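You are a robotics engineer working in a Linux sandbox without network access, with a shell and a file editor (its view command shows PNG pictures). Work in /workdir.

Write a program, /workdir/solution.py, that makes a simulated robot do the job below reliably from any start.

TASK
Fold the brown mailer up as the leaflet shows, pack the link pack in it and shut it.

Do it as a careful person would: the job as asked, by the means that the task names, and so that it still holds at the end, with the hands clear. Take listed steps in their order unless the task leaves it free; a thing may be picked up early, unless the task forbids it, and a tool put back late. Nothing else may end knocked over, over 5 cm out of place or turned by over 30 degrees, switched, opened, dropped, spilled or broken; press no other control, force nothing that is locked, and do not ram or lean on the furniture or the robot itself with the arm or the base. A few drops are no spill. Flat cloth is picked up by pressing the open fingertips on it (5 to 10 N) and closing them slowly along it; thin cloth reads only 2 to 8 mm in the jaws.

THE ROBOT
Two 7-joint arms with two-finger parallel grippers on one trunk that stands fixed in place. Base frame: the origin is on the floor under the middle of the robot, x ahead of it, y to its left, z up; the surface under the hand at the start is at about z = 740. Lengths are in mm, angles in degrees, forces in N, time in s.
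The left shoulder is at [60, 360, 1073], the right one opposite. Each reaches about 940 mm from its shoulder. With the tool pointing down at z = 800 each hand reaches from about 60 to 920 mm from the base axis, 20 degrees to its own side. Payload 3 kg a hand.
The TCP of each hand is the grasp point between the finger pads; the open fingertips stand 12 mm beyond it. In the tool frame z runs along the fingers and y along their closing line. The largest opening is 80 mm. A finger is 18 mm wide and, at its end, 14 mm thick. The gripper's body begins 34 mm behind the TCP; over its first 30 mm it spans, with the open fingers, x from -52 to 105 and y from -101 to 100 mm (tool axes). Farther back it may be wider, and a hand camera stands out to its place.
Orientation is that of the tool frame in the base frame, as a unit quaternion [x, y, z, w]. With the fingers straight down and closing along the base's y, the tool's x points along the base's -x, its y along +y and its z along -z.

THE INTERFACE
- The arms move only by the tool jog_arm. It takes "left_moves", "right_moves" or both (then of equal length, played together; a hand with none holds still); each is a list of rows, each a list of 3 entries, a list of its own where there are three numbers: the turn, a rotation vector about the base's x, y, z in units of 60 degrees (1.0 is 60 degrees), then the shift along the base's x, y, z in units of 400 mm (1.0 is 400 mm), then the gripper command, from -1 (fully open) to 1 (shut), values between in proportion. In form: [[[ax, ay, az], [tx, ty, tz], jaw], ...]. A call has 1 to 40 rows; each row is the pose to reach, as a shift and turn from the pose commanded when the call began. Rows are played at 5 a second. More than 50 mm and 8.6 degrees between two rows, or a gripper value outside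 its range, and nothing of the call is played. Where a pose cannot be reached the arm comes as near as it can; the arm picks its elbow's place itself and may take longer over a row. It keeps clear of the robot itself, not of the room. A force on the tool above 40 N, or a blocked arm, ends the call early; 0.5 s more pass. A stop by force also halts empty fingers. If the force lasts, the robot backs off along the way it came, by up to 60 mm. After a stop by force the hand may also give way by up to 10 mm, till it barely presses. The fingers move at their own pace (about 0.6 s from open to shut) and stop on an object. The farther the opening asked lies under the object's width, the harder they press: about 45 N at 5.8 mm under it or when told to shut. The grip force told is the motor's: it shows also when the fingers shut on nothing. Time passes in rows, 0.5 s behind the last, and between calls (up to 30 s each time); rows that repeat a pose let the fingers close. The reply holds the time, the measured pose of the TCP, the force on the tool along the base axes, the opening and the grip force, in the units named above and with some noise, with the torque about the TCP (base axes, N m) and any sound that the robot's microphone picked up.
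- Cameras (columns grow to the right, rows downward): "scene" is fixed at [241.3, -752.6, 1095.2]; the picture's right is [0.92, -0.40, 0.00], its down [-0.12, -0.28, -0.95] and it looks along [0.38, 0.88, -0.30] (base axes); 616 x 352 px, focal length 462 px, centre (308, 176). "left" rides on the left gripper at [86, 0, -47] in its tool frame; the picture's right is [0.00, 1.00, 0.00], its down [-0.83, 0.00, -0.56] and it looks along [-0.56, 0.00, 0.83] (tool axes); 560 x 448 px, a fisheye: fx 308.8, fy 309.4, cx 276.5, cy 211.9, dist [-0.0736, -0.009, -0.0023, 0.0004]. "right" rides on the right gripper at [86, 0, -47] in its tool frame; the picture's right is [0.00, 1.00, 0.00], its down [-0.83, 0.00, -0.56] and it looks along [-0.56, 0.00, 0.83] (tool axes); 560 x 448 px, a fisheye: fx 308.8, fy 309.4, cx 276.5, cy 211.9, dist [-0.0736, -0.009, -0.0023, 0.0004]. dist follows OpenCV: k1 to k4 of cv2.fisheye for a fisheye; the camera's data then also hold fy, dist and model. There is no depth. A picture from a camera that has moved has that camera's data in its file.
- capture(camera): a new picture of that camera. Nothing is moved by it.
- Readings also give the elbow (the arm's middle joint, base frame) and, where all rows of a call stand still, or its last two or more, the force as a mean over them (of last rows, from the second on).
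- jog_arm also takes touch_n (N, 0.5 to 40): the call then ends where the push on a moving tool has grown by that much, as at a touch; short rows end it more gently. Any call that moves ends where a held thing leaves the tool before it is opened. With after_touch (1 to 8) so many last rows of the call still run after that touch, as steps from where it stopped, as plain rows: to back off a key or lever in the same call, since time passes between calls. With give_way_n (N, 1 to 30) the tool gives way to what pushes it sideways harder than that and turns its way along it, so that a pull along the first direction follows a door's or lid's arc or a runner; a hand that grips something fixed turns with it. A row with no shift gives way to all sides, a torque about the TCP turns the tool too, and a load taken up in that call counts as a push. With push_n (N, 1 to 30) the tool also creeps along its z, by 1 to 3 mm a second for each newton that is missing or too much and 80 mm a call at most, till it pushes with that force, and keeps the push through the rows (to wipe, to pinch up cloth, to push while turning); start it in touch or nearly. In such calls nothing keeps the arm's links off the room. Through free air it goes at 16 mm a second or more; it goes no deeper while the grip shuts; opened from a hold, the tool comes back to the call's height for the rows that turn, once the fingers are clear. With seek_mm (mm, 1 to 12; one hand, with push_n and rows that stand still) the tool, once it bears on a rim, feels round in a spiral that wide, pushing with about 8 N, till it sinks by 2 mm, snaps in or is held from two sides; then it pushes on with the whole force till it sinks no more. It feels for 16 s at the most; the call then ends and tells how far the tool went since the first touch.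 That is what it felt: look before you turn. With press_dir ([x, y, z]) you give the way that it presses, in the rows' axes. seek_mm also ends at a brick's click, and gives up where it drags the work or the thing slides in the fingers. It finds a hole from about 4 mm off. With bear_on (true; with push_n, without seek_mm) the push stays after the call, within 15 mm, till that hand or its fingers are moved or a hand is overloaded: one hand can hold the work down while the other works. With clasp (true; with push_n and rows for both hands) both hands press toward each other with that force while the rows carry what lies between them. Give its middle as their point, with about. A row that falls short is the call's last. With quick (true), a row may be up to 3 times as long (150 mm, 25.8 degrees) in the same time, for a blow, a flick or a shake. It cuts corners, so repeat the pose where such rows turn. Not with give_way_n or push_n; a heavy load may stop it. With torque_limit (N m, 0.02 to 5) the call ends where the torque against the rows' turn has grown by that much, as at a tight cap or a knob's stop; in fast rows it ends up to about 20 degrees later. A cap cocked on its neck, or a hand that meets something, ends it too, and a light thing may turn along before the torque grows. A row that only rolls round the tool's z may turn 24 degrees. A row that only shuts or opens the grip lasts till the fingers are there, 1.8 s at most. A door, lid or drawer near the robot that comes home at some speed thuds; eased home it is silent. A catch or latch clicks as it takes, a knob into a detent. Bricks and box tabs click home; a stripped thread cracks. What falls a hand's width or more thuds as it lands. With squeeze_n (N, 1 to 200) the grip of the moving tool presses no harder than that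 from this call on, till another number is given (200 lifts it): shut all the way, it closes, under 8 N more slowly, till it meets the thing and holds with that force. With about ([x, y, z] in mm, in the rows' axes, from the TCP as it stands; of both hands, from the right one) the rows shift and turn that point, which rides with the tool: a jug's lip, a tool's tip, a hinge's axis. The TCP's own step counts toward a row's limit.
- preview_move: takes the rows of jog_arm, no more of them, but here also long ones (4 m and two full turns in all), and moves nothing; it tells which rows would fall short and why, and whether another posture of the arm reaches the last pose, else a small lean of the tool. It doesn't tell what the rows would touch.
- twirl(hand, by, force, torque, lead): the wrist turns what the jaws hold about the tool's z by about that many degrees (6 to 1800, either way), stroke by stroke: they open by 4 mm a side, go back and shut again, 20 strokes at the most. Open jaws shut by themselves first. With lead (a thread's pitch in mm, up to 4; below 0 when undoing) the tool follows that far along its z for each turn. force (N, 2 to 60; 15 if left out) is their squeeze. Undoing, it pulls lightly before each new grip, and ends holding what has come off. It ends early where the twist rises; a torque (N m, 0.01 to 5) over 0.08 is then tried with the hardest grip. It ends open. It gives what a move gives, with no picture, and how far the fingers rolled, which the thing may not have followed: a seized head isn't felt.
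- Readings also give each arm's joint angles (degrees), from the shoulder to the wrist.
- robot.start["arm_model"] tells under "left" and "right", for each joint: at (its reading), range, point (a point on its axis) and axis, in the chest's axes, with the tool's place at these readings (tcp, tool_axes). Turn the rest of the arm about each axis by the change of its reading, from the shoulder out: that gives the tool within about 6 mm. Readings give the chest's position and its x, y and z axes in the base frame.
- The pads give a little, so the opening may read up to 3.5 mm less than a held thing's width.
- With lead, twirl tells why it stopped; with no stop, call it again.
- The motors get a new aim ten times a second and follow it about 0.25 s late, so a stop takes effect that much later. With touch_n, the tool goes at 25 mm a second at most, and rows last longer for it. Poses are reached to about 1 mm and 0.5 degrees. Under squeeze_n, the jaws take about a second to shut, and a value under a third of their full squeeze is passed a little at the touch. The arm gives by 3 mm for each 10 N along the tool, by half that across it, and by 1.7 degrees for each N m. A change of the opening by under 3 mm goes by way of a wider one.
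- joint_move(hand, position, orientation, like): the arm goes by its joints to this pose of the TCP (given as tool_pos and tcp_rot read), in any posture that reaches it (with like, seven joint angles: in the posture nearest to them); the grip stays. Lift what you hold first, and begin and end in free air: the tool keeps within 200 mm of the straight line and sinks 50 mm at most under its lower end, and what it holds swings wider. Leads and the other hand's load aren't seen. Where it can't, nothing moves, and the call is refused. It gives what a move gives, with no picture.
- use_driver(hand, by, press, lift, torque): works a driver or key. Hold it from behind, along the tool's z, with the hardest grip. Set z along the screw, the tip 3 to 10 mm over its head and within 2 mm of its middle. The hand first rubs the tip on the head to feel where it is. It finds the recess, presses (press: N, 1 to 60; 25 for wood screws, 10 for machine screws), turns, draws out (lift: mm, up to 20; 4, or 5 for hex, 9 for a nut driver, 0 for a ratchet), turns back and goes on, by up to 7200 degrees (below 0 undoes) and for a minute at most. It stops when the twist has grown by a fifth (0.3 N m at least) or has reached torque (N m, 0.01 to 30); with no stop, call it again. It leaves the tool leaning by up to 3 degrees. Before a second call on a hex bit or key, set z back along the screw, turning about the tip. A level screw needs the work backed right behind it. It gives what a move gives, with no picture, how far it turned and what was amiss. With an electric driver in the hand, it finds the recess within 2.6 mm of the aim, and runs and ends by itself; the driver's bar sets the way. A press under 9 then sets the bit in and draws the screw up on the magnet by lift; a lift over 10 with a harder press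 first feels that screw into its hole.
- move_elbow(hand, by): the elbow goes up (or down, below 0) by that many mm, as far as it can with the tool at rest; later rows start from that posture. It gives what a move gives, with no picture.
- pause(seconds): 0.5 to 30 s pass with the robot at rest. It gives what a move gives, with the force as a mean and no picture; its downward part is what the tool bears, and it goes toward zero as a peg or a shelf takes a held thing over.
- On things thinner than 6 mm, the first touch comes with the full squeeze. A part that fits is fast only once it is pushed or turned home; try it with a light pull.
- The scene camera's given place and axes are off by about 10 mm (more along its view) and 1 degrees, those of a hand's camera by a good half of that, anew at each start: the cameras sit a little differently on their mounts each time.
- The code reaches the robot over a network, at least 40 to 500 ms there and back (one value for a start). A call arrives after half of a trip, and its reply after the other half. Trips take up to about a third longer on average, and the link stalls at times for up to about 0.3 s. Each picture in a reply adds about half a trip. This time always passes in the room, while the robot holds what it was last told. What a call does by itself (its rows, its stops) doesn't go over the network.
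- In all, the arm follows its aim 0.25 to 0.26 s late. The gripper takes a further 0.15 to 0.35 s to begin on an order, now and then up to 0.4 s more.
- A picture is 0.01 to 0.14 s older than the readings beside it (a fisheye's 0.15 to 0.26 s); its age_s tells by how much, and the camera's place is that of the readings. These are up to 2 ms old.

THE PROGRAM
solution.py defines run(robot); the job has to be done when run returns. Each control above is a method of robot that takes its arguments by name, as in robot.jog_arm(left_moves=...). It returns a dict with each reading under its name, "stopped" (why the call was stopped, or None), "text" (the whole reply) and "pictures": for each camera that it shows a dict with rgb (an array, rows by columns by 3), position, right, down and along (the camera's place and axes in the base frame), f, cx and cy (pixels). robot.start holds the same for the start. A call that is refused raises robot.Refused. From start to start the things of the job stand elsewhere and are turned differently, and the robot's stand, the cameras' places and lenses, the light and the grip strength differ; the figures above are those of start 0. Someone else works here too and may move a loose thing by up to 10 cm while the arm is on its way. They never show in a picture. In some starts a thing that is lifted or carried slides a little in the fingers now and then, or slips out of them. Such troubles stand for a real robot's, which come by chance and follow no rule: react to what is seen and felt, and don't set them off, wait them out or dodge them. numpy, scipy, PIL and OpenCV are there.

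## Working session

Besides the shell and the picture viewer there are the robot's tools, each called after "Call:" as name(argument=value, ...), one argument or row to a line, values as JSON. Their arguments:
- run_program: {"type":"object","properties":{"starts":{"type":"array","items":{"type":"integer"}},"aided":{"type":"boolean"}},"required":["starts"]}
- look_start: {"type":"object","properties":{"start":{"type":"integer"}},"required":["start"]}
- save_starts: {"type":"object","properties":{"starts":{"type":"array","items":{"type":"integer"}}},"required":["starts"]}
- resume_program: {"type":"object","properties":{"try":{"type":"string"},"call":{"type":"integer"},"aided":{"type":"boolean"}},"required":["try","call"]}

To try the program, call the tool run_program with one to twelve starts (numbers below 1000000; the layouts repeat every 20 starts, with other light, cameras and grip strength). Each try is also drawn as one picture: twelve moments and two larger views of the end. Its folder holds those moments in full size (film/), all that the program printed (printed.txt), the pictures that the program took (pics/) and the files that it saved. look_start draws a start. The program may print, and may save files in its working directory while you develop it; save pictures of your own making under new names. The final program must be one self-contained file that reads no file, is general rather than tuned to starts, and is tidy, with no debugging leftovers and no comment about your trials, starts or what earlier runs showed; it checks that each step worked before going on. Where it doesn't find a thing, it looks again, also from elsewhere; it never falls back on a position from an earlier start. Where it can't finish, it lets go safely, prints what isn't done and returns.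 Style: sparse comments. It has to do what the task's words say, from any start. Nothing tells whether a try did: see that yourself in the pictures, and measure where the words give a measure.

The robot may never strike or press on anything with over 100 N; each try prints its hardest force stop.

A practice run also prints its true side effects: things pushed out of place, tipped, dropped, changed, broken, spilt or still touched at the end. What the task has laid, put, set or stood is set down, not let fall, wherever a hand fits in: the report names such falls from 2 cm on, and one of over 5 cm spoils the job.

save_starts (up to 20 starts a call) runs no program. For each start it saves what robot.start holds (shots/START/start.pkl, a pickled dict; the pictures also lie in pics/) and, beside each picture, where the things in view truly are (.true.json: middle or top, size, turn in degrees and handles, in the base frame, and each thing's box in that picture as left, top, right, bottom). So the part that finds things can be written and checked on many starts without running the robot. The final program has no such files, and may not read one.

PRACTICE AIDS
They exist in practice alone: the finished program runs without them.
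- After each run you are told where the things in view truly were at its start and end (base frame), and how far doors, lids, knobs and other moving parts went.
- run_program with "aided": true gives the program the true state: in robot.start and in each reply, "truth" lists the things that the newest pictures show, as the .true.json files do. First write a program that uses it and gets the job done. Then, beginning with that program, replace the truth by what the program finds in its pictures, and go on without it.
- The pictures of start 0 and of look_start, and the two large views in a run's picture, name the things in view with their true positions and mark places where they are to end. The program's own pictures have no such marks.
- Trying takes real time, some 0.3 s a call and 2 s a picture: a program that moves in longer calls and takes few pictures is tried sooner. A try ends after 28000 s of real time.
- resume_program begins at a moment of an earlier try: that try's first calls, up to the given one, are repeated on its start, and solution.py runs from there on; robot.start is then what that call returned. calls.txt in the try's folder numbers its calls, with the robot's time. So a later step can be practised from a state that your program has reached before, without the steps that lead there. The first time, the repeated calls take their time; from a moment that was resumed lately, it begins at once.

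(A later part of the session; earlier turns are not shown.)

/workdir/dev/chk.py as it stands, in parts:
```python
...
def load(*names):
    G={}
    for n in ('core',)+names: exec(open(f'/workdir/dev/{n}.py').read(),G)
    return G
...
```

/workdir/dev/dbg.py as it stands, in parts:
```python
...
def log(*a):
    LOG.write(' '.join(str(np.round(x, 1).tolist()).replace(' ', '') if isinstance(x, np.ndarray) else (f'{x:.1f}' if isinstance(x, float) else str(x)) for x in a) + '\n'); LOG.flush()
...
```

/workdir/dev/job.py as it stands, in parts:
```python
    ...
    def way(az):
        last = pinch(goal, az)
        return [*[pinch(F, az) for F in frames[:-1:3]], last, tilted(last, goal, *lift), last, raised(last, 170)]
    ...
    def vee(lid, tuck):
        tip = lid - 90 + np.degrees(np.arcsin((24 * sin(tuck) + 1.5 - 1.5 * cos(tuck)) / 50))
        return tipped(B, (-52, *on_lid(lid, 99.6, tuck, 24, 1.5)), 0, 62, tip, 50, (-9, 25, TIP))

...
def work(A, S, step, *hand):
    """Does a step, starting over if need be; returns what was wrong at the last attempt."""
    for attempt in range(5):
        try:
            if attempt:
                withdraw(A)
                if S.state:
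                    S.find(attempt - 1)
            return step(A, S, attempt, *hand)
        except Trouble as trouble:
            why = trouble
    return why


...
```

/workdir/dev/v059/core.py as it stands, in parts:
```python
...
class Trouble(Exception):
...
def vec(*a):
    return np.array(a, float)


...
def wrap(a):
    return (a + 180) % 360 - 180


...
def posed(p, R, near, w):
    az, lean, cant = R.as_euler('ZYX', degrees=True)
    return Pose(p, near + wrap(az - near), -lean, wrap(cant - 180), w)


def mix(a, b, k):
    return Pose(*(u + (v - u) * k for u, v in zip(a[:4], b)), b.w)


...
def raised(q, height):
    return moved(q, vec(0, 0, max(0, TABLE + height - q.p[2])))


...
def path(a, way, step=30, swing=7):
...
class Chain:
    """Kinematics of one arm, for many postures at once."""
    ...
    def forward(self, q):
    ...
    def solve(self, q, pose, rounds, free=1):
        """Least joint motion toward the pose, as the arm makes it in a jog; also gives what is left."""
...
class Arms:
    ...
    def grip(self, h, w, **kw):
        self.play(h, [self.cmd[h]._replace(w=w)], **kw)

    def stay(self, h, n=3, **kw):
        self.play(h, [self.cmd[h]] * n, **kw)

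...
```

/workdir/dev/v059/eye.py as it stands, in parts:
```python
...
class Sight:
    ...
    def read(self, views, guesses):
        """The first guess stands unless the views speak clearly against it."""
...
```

Call:
run_program(
  starts=[2,22],
  aided=true,
)

```text
start 2: the program ran to its end; ended at 129 s after 54 calls; force stops 0; side effects: none; picture: runs/060_start2/film.png
truly, at the start (base frame, mm): brown mailer middle [409.0, 27.0, 741.0], turned -142.0 degrees; link pack middle [502.0, 256.0, 755.0], turned 55.0 degrees; brown mailer inside top [412.0, 24.0, 743.0], turned -142.0 degrees; brown mailer tuck flap middle [545.0, -146.0, 741.0], turned to -0.0 degrees (shut 90.0, open 0.0); brown mailer left front ear middle [444.0, 148.0, 741.0], turned to -0.0 degrees (shut 90.0, open 0.0); brown mailer left lid wing middle [572.0, -37.0, 741.0], turned to 0.0 degrees (shut 90.0, open 0.0); brown mailer lid middle [502.0, -91.0, 741.0], turned to -0.0 degrees (shut 90.0, open 0.0); leaflet middle [801.0, 53.0, 873.0], turned -86.0 degrees; brown mailer right lid wing middle [432.0, -147.0, 741.0], turned to 0.0 degrees (shut 90.0, open 0.0); brown mailer left inner wall middle [536.0, 126.0, 741.0], turned to 0.0 degrees (shut 90.0, open 0.0); brown mailer left wall top middle [516.0, 110.0, 741.0], turned to -0.0 degrees (shut 90.0, open 0.0); brown mailer back wall middle [456.0, -33.0, 741.0], turned to -0.0 degrees (shut 90.0, open 0.0); brown mailer left back ear middle [535.0, 31.0, 741.0], turned to 0.0 degrees (shut 90.0, open 0.0); brown mailer front wall middle [363.0, 86.0, 741.0], turned to 0.0 degrees (shut 90.0, open 0.0); brown mailer left outer wall middle [494.0, 93.0, 741.0], turned to -0.0 degrees (shut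 90.0, open 0.0); brown mailer right back ear middle [375.0, -94.0, 741.0], turned to 0.0 degrees (shut 90.0, open 0.0)
truly, at the end (base frame, mm): brown mailer middle [411.0, 27.0, 742.0], turned -142.0 degrees; link pack middle [502.0, 256.0, 755.0], turned 55.0 degrees; brown mailer inside top [413.0, 24.0, 743.0], turned -142.0 degrees; brown mailer left front ear middle [451.0, 137.0, 764.0], turned to -30.1 degrees (shut 90.0, open 0.0); brown mailer left inner wall middle [539.0, 126.0, 742.0], turned to -0.0 degrees (shut 90.0, open 0.0); brown mailer left wall top middle [518.0, 109.0, 742.0], turned to -0.0 degrees (shut 90.0, open 0.0); brown mailer front wall middle [379.0, 68.0, 765.0], turned to 89.5 degrees (shut 90.0, open 0.0); brown mailer right lid wing middle [432.0, -147.0, 742.0], turned to -0.0 degrees (shut 90.0, open 0.0); brown mailer left outer wall middle [496.0, 93.0, 742.0], turned to 0.0 degrees (shut 90.0, open 0.0); brown mailer tuck flap middle [545.0, -147.0, 742.0], turned to -0.0 degrees (shut 90.0, open 0.0); brown mailer right back ear middle [375.0, -94.0, 742.0], turned to 0.1 degrees (shut 90.0, open 0.0); brown mailer lid middle [502.0, -91.0, 742.0], turned to -0.0 degrees (shut 90.0, open 0.0); brown mailer left back ear middle [537.0, 31.0, 742.0], turned to 0.0 degrees (shut 90.0, open 0.0); brown mailer right front ear middle [294.0, 17.0, 764.0], turned to -30.1 degrees (shut 90.0, open 0.0); brown mailer back wall middle [457.0, -33.0, 742.0], turned to 0.0 degrees (shut 90.0, open 0.0); brown mailer right inner wall middle [283.0, -71.0, 742.0], turned to -0.0 degrees (shut 90.0, open 0.0)
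truly, parts that move: brown mailer tuck flap turns from 90 (shut) to 0 (open) degrees: -0 at the start, -0 to -0 on the way, -0 at the end; brown mailer left front ear turns from 90 (shut) to 0 (open) degrees: -0 at the start, -61.1 to -0 on the way, -30.1 at the end; brown mailer left lid wing turns from 90 (shut) to 0 (open) degrees: 0 at the start, 0 to 0 on the way, 0 at the end; brown mailer lid turns from 90 (shut) to 0 (open) degrees: -0 at the start, -0 to -0 on the way, -0 at the end; brown mailer right lid wing turns from 90 (shut) to 0 (open) degrees: 0 at the start, 0 to 0 on the way, -0 at the end; brown mailer left inner wall turns from 90 (shut) to 0 (open) degrees: 0 at the start, 0 to 0 on the way, -0 at the end; brown mailer left wall top turns from 90 (shut) to 0 (open) degrees: -0 at the start, -0 to -0 on the way, -0 at the end; brown mailer back wall turns from 90 (shut) to 0 (open) degrees: -0 at the start, -0 to 0.1 on the way, 0 at the end

start 22: the program ran to its end; ended at 129 s after 53 calls; force stops 0; side effects: none; picture: runs/060_start22/film.png
truly, at the start (base frame, mm): brown mailer middle [409.0, 27.0, 741.0], turned -142.0 degrees; link pack middle [501.0, 256.0, 755.0], turned 55.0 degrees; brown mailer inside top [412.0, 24.0, 743.0], turned -142.0 degrees; brown mailer lid middle [502.0, -91.0, 741.0], turned to -0.0 degrees (shut 90.0, open 0.0); brown mailer back wall middle [456.0, -33.0, 741.0], turned to -0.0 degrees (shut 90.0, open 0.0); brown mailer right lid wing middle [432.0, -146.0, 741.0], turned to 0.0 degrees (shut 90.0, open 0.0); brown mailer tuck flap middle [545.0, -146.0, 741.0], turned to -0.0 degrees (shut 90.0, open 0.0); brown mailer left lid wing middle [572.0, -36.0, 741.0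], turned to 0.0 degrees (shut 90.0, open 0.0); brown mailer right back ear middle [375.0, -94.0, 741.0], turned to 0.0 degrees (shut 90.0, open 0.0); brown mailer left back ear middle [535.0, 32.0, 741.0], turned to 0.0 degrees (shut 90.0, open 0.0); brown mailer right outer wall middle [325.0, -39.0, 741.0], turned to -0.0 degrees (shut 90.0, open 0.0); brown mailer left outer wall middle [494.0, 93.0, 741.0], turned to -0.0 degrees (shut 90.0, open 0.0); brown mailer right wall top middle [303.0, -56.0, 741.0], turned to -0.0 degrees (shut 90.0, open 0.0); brown mailer left wall top middle [515.0, 110.0, 741.0], turned to -0.0 degrees (shut 90.0, open 0.0); brown mailer right inner wall middle [282.0, -73.0, 741.0], turned to 0.0 degrees (shut 90.0, open 0.0); brown mailer front wall middle [363.0, 86.0, 741.0], turned to 0.0 degrees (shut 90.0, open 0.0)
truly, at the end (base frame, mm): brown mailer middle [411.0, 27.0, 742.0], turned -142.0 degrees; link pack middle [501.0, 256.0, 755.0], turned 55.0 degrees; brown mailer inside top [413.0, 24.0, 743.0], turned -142.0 degrees; brown mailer left front ear middle [451.0, 138.0, 764.0], turned to -29.6 degrees (shut 90.0, open 0.0); brown mailer left inner wall middle [538.0, 126.0, 742.0], turned to -0.0 degrees (shut 90.0, open 0.0); brown mailer left wall top middle [517.0, 110.0, 742.0], turned to -0.0 degrees (shut 90.0, open 0.0); brown mailer front wall middle [379.0, 69.0, 765.0], turned to 89.0 degrees (shut 90.0, open 0.0); brown mailer right lid wing middle [432.0, -146.0, 742.0], turned to -0.0 degrees (shut 90.0, open 0.0); brown mailer left outer wall middle [496.0, 93.0, 742.0], turned to 0.0 degrees (shut 90.0, open 0.0); brown mailer tuck flap middle [545.0, -147.0, 742.0], turned to -0.0 degrees (shut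 90.0, open 0.0); brown mailer right back ear middle [375.0, -94.0, 742.0], turned to 0.1 degrees (shut 90.0, open 0.0); brown mailer lid middle [502.0, -91.0, 742.0], turned to -0.0 degrees (shut 90.0, open 0.0); brown mailer left back ear middle [537.0, 31.0, 742.0], turned to 0.0 degrees (shut 90.0, open 0.0); brown mailer right front ear middle [294.0, 17.0, 764.0], turned to -29.6 degrees (shut 90.0, open 0.0); brown mailer right inner wall middle [283.0, -71.0, 742.0], turned to -0.0 degrees (shut 90.0, open 0.0); brown mailer back wall middle [457.0, -32.0, 742.0], turned to 0.1 degrees (shut 90.0, open 0.0)
truly, parts that move: brown mailer lid turns from 90 (shut) to 0 (open) degrees: -0 at the start, -0 to -0 on the way, -0 at the end; brown mailer back wall turns from 90 (shut) to 0 (open) degrees: -0 at the start, -0 to 0.1 on the way, 0.1 at the end; brown mailer right lid wing turns from 90 (shut) to 0 (open) degrees: 0 at the start, 0 to 0 on the way, -0 at the end; brown mailer tuck flap turns from 90 (shut) to 0 (open) degrees: -0 at the start, -0 to -0 on the way, -0 at the end; brown mailer left lid wing turns from 90 (shut) to 0 (open) degrees: 0 at the start, 0 to 0 on the way, 0 at the end; brown mailer right back ear turns from 90 (shut) to 0 (open) degrees: 0 at the start, 0 to 0.1 on the way, 0.1 at the end; brown mailer left back ear turns from 90 (shut) to 0 (open) degrees: 0 at the start, 0 to 0 on the way, 0 at the end; brown mailer right outer wall turns from 90 (shut) to 0 (open) degrees: -0 at the start, -0 to 0.1 on the way, 0.1 at the end
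```

```bash
cd /workdir && ./sm 060; ./pz 060; echo; python3 dev/near.py 060; ./lr 060_start2 14 56 | cut -c1-130; python3 - <<'E'
import pickle,numpy as np
H=pickle.load(open('runs/060_start2/hist.pkl','rb'))
for i in range(16,len(H)):
    r=H[i]
    if r['tag']!='capture' and i%2: print(i,r['tag'][:5],'L',np.round(r['left_tool_pos']),np.round(r['left_joint angles']),np.round(r['left_elbow']))
E
```

```text
## 060_start2
== end 54 127.9 F90 lfe-30 rfe-30
## 060_start22
== end 53 127.2 F89 lfe-30 rfe-30
# start2
z 0.0 -108.6,0.8[0,-6,2] -108.7,0.8[0,-6,1] -108.5,0.9[-1,-17,5] -108.5,0.9[0,-17,4] -108.4,0.9[-2,-19,3] -108.3,0.9[-3,-19,3] -108.1,0.8[-3,-24,5] -107.9,0.8[-3,-22,5] -87.0,39.7[-3,-19,20]F54 # start22
z 0.3 -108.9,1.3[2,-6,0] -108.9,1.3[1,-7,-1] -108.8,1.2[-1,-15,4] -108.8,1.2[-1,-14,4] -108.7,1.2[-2,-24,8] -108.5,1.2[-3,-23,7] -89.2,38.9[-4,-21,20]F52 
060_start2
   elbow 49 raise_front:121 left 111 gap [(59.1, 'L:f-', 'R:cam')]
060_start22
   elbow 48 raise_front:121 left 105 gap [(60.0, 'L:f-', 'R:cam')]

15 survey:19 R [407.6,7.8,212.3] F [0,0,0] w 79.9 |  [409,27] -142
17 survey:21 R [436.3,-370.2,278.4] F [0,1,0] w 79.9 |  [409,27] -142
# pack 17 survey:25 [502.8,255.7,-125.1] [502,256,755] 55
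18 raise_front:99 R [24.5,15.6,121.1] F [-1,0,0] w 79.9 |  [409,27] -142
19 raise_front:100 L [-24.8,-134.3,130.3] F [1,-1,0] w 79.9 |  [409,27] -142
# look 21 raise_front:101 m=0.011 d [1.1,0.2,0] F0/0 0.5s
22 raise_front:102 R [25.3,15.1,16.1] F [-1,0,0] w 79.9 |  [409,27] -142
23 raise_front:103 L [-25.3,-133.3,60] F [0,1,0] w 0 |  [409,27] -142
24 raise_front:107 L [-25.2,-113.4,2.8] F [0,0,0] w 0 |  [409,27] -142
25 raise_front:108 L [-25.3,-113.5,0] F [0,-1,0] w 0 |  [409,27] -142
26 raise_front:109 L [-25.2,-113.5,0.9] F [1,0,0] w 0 |  [409,27] -142
27 raise_front:111 R [25.7,15.1,8.9] F [0,0,0] w 79.9 |  [409,27] -142
28 raise_front:111 R [25.6,15.1,8.3] F [8,5,29] w 79.9 |  [409,27] -142
# look 30 raise_front:112 m=0.014 d [1.3,0,-0] F0/0 1.6s
31 prise:65<114 L [-24.7,-108.6,0.8] F [0,-6,2] w 0 |  [409,27] -142
32 prise:66<114 L [-24.8,-108.7,0.8] F [0,-6,1] w 0 |  [409,27] -142
33 prise:65<114 L [-24.8,-108.5,0.9] F [-1,-17,5] w 0 |  [410,27] -142
34 prise:66<114 L [-24.9,-108.5,0.9] F [0,-17,4] w 0 |  [410,27] -142
35 prise:65<114 L [-24.9,-108.4,0.9] F [-2,-19,3] w 0 |  [410,27] -142
36 prise:66<114 L [-25,-108.3,0.9] F [-3,-19,3] w 0 |  [410,27] -142
37 prise:65<114 L [-24.9,-108.1,0.8] F [-3,-24,5] w 0 |  [410,27] -142
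38 prise:66<114 L [-24.9,-107.9,0.8] F [-3,-22,5] w 0 |  [410,27] -142
39 prise:74<114 L [-25.8,-87,39.7] F [-3,-19,20] w 0 | F54 [411,26] -142
40 raise_front:115 L [-25.6,-127.2,34.3] F [0,0,-1] w 0 | F24 [411,26] -142
# look 42 raise_front:116 m=0.013 d [0.7,-0.1,-0.4] F27/24 1.6s
43 raise_front:119 L [-24.9,-33.5,24.3] F [0,-9,5] w 0 | F139 lfe-7 rfe-7 [411,27] -142
44 overbend:81<120 L [-24.8,-29.8,19.7] F [0,-16,9] w 0 | F147 [411,27] -142
45 overbend:82<120 L [-25,-29,18.9] F [1,-13,8] w 0 | F149 lfe-37 rfe-37 [411,27] -142
46 overbend:81<120 L [-24.8,-22.2,18] F [1,-10,6] w 0 | F155 lfe-59 rfe-59 [411,27] -142
47 overbend:82<120 L [-24.8,-21.3,17.9] F [0,-7,4] w 0 | F156 lfe-61 rfe-61 [411,27] -143
48 overbend:88<120 L [-24.4,-72.7,33.3] F [0,1,0] w 0 | F90 lfe-30 rfe-30 [411,27] -142
49 raise_front:121 L [-24.8,-73.4,159.3] F [0,0,0] w 0 | F90 lfe-30 rfe-30 [411,27] -142
50 raise_front:121 L [-193.5,-209.8,278] F [0,0,0] w 0 | F90 lfe-30 rfe-30 [411,27] -142
51 raise_front:122 R [26,8.9,149.8] F [1,0,1] w 79.9 | F90 lfe-30 rfe-30 [411,27] -142
52 raise_front:122 R [221.2,329.2,277.8] F [0,-1,0] w 79.9 | F90 lfe-30 rfe-30 [411,27] -142
# look 54 raise_front:123 m=0.004 d [0.6,0.5,-0.5] F87/90 0.3s
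14 survey:19 R [463.5,16.8,211.9] F [0,1,0] w 80 |  [409,27] -142
16 survey:19 R [408.3,6.5,212.2] F [0,0,0] w 80 |  [409,27] -142
18 survey:21 R [436.8,-370.5,278] F [-1,0,-1] w 80 |  [409,27] -142
# pack 18 survey:25 [502.5,255,55.5] [501,256,755] 55
19 raise_front:99 R [24.5,15.4,121.2] F [0,0,0] w 80 |  [409,27] -142
20 raise_front:100 L [-25.2,-134.5,130.1] F [0,0,0] w 79.8 |  [409,27] -142
# look 22 raise_front:101 m=0.008 d [0.3,-0.2,-0] F3/0 1.6s
23 raise_front:102 R [25.3,14.7,16] F [0,0,0] w 80 |  [409,27] -142
24 raise_front:103 L [-25.2,-133.3,59.3] F [0,-1,1] w 0 |  [409,27] -142
25 raise_front:107 L [-24.7,-112.6,3.4] F [0,0,0] w 0 |  [409,27] -142
26 raise_front:108 L [-24.6,-113.4,0.3] F [0,0,0] w 0 |  [409,27] -142
27 raise_front:109 L [-24.1,-114,1.2] F [0,-1,0] w 0 |  [409,27] -142
28 raise_front:111 R [25.4,15,9] F [0,0,0] w 80 |  [409,27] -142
29 raise_front:111 R [25.4,15,8.4] F [8,5,28] w 80 |  [409,27] -142
# look 31 raise_front:112 m=0.009 d [0.4,-0.5,0] F1/0 1.8s
32 prise:65<114 L [-23.9,-108.9,1.3] F [2,-6,0] w 0 |  [409,27] -142
33 prise:66<114 L [-23.9,-108.9,1.3] F [1,-7,-1] w 0 |  [409,27] -142
34 prise:65<114 L [-24,-108.8,1.2] F [-1,-15,4] w 0 |  [409,27] -142
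35 prise:66<114 L [-24,-108.8,1.2] F [-1,-14,4] w 0 |  [410,27] -142
36 prise:65<114 L [-24.1,-108.7,1.2] F [-2,-24,8] w 0 |  [410,27] -142
37 prise:66<114 L [-24.1,-108.5,1.2] F [-3,-23,7] w 0 |  [410,27] -142
38 prise:74<114 L [-24.8,-89.2,38.9] F [-4,-21,20] w 0 | F52 [410,27] -142
39 raise_front:115 L [-23.3,-128.5,34.6] F [0,0,1] w 0 | F23 [410,27] -142
# look 41 raise_front:116 m=0.007 d [-0,-0.1,-0.6] F23/23 1.6s
42 raise_front:119 L [-23.9,-33.6,24.2] F [0,-7,4] w 0 | F137 lfe-5 rfe-5 [410,27] -142
43 overbend:81<120 L [-24,-30.1,20.1] F [1,-13,9] w 0 | F146 [411,27] -142
44 overbend:82<120 L [-24.5,-29.7,19.6] F [0,-11,8] w 0 | F147 [411,27] -142
45 overbend:81<120 L [-24.3,-25.9,16.9] F [0,-17,6] w 0 | F153 lfe-51 rfe-51 [411,27] -142
46 overbend:82<120 L [-24.6,-21.6,17] F [0,-9,4] w 0 | F156 lfe-62 rfe-62 [411,27] -142
47 overbend:88<120 L [-24.9,-73.1,33.4] F [0,0,1] w 0 | F89 lfe-30 rfe-30 [411,27] -142
48 raise_front:121 L [-24,-73.5,158.9] F [-1,0,1] w 0 | F89 lfe-30 rfe-30 [411,27] -142
49 raise_front:121 L [-192.9,-208.9,278.4] F [0,-1,1] w 0 | F89 lfe-30 rfe-30 [411,27] -142
50 raise_front:122 R [25.8,11.1,152] F [0,1,-1] w 80 | F89 lfe-30 rfe-30 [411,27] -142
51 raise_front:122 R [219.9,331.8,277.8] F [0,-2,0] w 80 | F89 lfe-30 rfe-30 [411,27] -142
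# look 53 raise_front:123 m=0.004 d [0.5,0.1,-0.4] F87/89 0.3s
17 joint L [ 440.  310. 1030.] [-26. -20.  32. 141.  11.  72.  -3.] [  44.  302. 1393.]
19 joint L [348. 148. 883.] [ 37. -10.  -1. 163.  -1.  27. -15.] [  81.  344. 1400.]
23 jog_a L [348. 148. 812.] [ 37.   6.  -0. 162.  -1.  13. -15.] [ 150.  294. 1380.]
25 jog_a L [360. 132. 752.] [ 38.  21.  -0. 156.  -2.   4. -14.] [ 213.  247. 1342.]
27 jog_a L [360. 132. 753.] [ 38.  20.  -0. 156.  -2.   4. -14.] [ 212.  247. 1341.]
31 jog_a L [363. 128. 753.] [ 38.  21.  -0. 155.  -2.   5. -14.] [ 211.  244. 1341.]
33 jog_a L [363. 128. 753.] [ 38.  21.  -1. 155.  -2.   6. -13.] [ 211.  244. 1341.]
35 jog_a L [363. 128. 753.] [ 38.  21.  -1. 155.  -2.   6. -13.] [ 211.  244. 1341.]
37 jog_a L [364. 127. 753.] [ 38.  21.  -1. 155.  -2.   6. -13.] [ 211.  244. 1341.]
39 jog_a L [377. 111. 792.] [ 38.  14.  -0. 154.  -1.  13. -13.] [ 186.  264. 1361.]
43 jog_a L [408.  71. 776.] [ 24.  26.  13. 153.  -0. -18. -17.] [ 245.  254. 1323.]
45 jog_a L [411.  67. 770.] [ 25.  27.  12. 152.  -0. -18. -17.] [ 251.  253. 1319.]
47 jog_a L [416.  61. 770.] [ 26.  28.  12. 151.   0. -17. -17.] [ 248.  250. 1314.]
49 jog_a L [384. 102. 911.] [-81.  18. 106. 161. -52.  10.  20.] [ 152.  421. 1380.]
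51 jog_a L [ 440.  310. 1030.] [-27. -20.  32. 141.  11.  72.  -3.] [  43.  300. 1392.]
```

```bash
cd /workdir && cat > dev/x_rise.py <<'E'
import sys,pickle,glob; sys.path.insert(0,'/workdir/dev')
import numpy as np
G={}; exec(compile(''.join(open(f'/workdir/dev/{n}.py').read() for n in('core','eye','job')),'sol','exec'),G); globals().update({k:v for k,v in G.items() if not k.startswith('__')})
H=pickle.load(open('/workdir/runs/060_start2/hist.pkl','rb')); C=Chain('left',H[0]); o=H[48]
q=np.array(o['left_joint angles'])[None]; pose=posed(np.array(o['left_tool_pos']),Rot.from_quat(o['left_tcp_rot']),180,0); print(pose,q)
for row in path(pose,[raised(pose,170)],12):
    q=C.solve(q,row,4)[0]; print(row.p.round(),q.round(),C.forward(q)[3][0,3].round())
print(H[49]['left_joint angles'],H[49]['time']-o['time'],len(H[49]['kw']['left_moves']))
# all runs: max elbow y of the left arm
for run in sorted(glob.glob('/workdir/runs/05[349]*')):
    H=pickle.load(open(run+'/hist.pkl','rb')); y=np.array([h['left_elbow'][1] for h in H]); print(run[14:],y.max(),y.argmax(),end='; ')
E
python3 dev/x_rise.py
```

```text
Pose(p=array([384.1, 101.7, 784.9]), az=np.float64(127.38518296959796), lean=np.float64(-19.88668853424957), cant=np.float64(-0.3259822596826609), w=0) [[ 20.3  22.2  14.3 160.3  -3.1 -20.8 -16.9]]
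[384. 102. 796.] [[ 19.  19.  15. 161.  -4. -19. -16.]] [ 223.  280. 1344.]
[384. 102. 808.] [[ 18.  17.  17. 162.  -5. -17. -15.]] [ 212.  287. 1353.]
[384. 102. 819.] [[ 15.  14.  19. 163.  -7. -15. -13.]] [ 201.  295. 1360.]
[384. 102. 830.] [[ 11.  12.  22. 163. -10. -13. -11.]] [ 190.  303. 1367.]
[384. 102. 842.] [[  5.   9.  28. 163. -14. -11.  -7.]] [ 179.  312. 1373.]
[384. 102. 853.] [[ -7.   7.  37. 163. -21.  -8.  -1.]] [ 170.  323. 1378.]
[384. 102. 865.] [[-28.   6.  56. 163. -31.  -5.   6.]] [ 163.  337. 1382.]
[384. 102. 876.] [[-52.   7.  79. 162. -38.  -2.  12.]] [ 158.  354. 1384.]
[384. 102. 887.] [[-69.  10.  95. 162. -42.   1.  14.]] [ 153.  373. 1386.]
[384. 102. 899.] [[-78.  13. 103. 162. -46.   5.  17.]] [ 150.  393. 1385.]
[384. 102. 910.] [[-83.  16. 108. 162. -48.   8.  18.]] [ 146.  414. 1384.]
[-81.4, 17.8, 106.1, 161.1, -51.6, 9.7, 20.5] 2.5999999999999943 6
053_start1 366.4 326; 053_start11 386.6 72; 053_start14 368.6 387; 053_start17 378.8 325; 053_start2 405.7 128; 053_start4 366.0 357; 053_start7 388.1 49; 053_start8 388.4 322; 054_start12 361.3 69; 054_start15 391.7 330; 054_start18 361.3 356; 054_start19 360.0 1; 054_start22 369.8 0; 054_start3 397.2 360; 054_start5 356.4 328; 054_start6 356.0 1; 054_start9 344.5 1; 059_start23 400.2 314; 059_start24 364.8 327; 059_start26 354.6 329; 059_start29 356.8 356; 059_start37 382.3 328; 059_start38 360.9 321; 059_start39 355.5 336; 059_start42 364.0 124; 
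```

```bash
cd /workdir && for r in runs/05[2349]_*; do echo "$(basename $r) $(grep '# held' $r/log.txt | tail -1 | cut -c8-) | $(grep TROUBLE $r/log.txt | cut -d' ' -f3,5- | cut -c1-48 | tr '\n' ';')"; done
```

```text
052_start0  | 260 the side wall has not latched;303 the side wall has not latched;
052_start10  | 44 stopped in row 9 (left hand): the force on th;69 stopped in row 9 (left hand): the force on th;
052_start13  | 47 stopped in row 9 (left hand): the force on th;72 stopped in row 9 (left hand): the force on th;97 stopped in row 5 (left hand): the force on th;400 the lid does not stay back;437 the pack is not in the jaws;442 stopped in row 5 (left hand): the arm was bl;445 stopped in row 2 (left hand): the arm was bl;
052_start4  | 46 the front wall slipped off the finger;91 stopped in row 9 (right hand): the force on t;116 stopped in row 9 (left hand): the force on t;141 stopped in row 9 (left hand): the force on t;166 stopped in row 8 (right hand): the force on ;
053_start1 331 [-0.5,-0.9,-0.0] 2.6 | 
053_start11 336 [0.8,-2.0,-0.0] 2.3 | 
053_start14 392 [0.3,-2.7,-0.0] 1.3 | 275 the wing does not stay in;334 the wing does not stay in;
053_start17 330 [-1.2,-0.8,-0.0] 2.1 | 4 the blank is not to be made out;
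053_start2 406 [1.2,-3.7,-0.0] 2.2 | 38 stopped in row 3 (left hand): the force on th;82 the front wall slipped off the finger;
053_start4 362 [-0.4,-1.4,-0.0] 1.1 | 31 stopped in row 7 (right hand): the force on t;32 stopped in row 1 (right hand): the force on t;
053_start7 330 [-1.4,-1.4,-0.0] 5.2 | 
053_start8 329 [2.1,0.1,-0.0] 1.2 | 
054_start12 341 [0.2,-2.3,-0.0] 2.5 | 
054_start15 333 [-0.4,-9.6,-0.0] 2.1 | 
054_start18 358 [-0.7,-3.4,-0.0] 3.8 | 179 stopped in row 1 (right hand): the held thin;
054_start19 366 [-0.7,-2.3,-0.0] 2.1 | 41 the front wall slipped off the finger;
054_start22 379 [0.4,-2.2,-0.0] 3.2 | 46 the front wall slipped off the finger;
054_start3 367 [1.6,-2.6,-0.0] 1.4 | 79 stopped in row 6 (left hand): the force on th;
054_start5 330 [0.4,-0.2,-0.0] 2.8 | 
054_start6 404 [1.3,-3.5,-0.0] 1.5 | 176 stopped in row 4 (left hand): the force on t;202 stopped in row 4 (left hand): the force on t;377 the pack is not in the jaws;
054_start9  | 253 stopped in row 3 (right hand): the force on ;261 the mailer is not to be made out;267 the mailer is not to be made out;273 the mailer is not to be made out;279 the mailer is not to be made out;
059_start23 321 [0.8,-0.9,-0.0] 4.5 | 
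059_start24 329 [0.7,-0.1,-0.0] 2.5 | 51 stopped in row 2 (left hand): the force on th;
059_start26 331 [1.2,-1.1,-0.0] 2.5 | 
059_start29 360 [-0.1,-1.4,-0.0] 3.6 | 17 the views of the blank disagree;40 stopped in row 15 (left hand): the force on t;
059_start37 330 [0.1,-1.8,-0.0] 2.7 | 
059_start38 325 [0.7,-2.8,-0.0] 2.5 | 
059_start39 343 [1.3,-1.1,-0.0] 2.5 | 
059_start42 387 [0.2,-2.7,-0.0] 1.6 | 44 the front wall slipped off the finger;97 stopped (right hand): the force on the tool p;
```

```bash
cd /workdir && python3 - <<'E'
s=open('dev/job.py').read()
s=s.replace("        except Trouble as trouble:\n            why = trouble","        except (Trouble, ValueError, IndexError) as trouble:\n            why = trouble")
open('dev/job.py','w').write(s)
E
cat > dev/x_inj.py <<'E'

_go = Arms.go; FIRED = set(); KEY = []
def go(A, h, *way, **kw):
    f = sys._getframe(1); L = f.f_locals
    if not KEY:
        x = TRUTH['brown mailer']['centre'][0] if 'brown mailer' in TRUTH else None
        if x: KEY.append(int(np.argmin(abs(vec(491, 502, 530, 560, 607, 479) - x)))); log('! KEY', KEY[0])
    if f.f_code.co_name == 'pack_in' and A.holds['left'] == 'pack' and 'pack' not in FIRED:
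        k = KEY[0]; x = (None, -165, -85, -45, 0, -115)[k]
        if k == 0:
            _go(A, h, mix(A.cmd[h], way[0]._replace(az=A.cmd[h].az + wrap(way[0].az - A.cmd[h].az)), 0.5), **kw)
        elif len(way) == 2:
            _go(A, h, way[0], L['at_box'](x, 74), **kw)
        else: return _go(A, h, *way, **kw)
        FIRED.add('pack'); A.holds[h] = None; A.grip(h, 70); A.stay(h); log('! INJECTED drop', x, TRUTH['link pack']); raise Trouble('injected')
    if f.f_code.co_name == 'shut_lid' and len(way) == 8 and 'lid' not in FIRED:
        FIRED.add('lid'); k = KEY[0]; vee = L['vee']; log('! INJECTED lid', k)
        if k % 2:
            _go(A, h, *way[:(4, 6, 8)[k // 2]], **kw); raise Trouble('injected')
        top = (60, 80, 92)[k // 2]
        return _go(A, h, *[vee(a, min(b, top)) for a, b in ((48, 0), (48, 30), (50, 60), (53, 85), (57, 105), (62, 112), (67, 112), (71, 108))], **kw)
    return _go(A, h, *way, **kw)
Arms.go = go
E
EXTRA=dev/x_inj.py ./mkd
```

```text
(no output)
```

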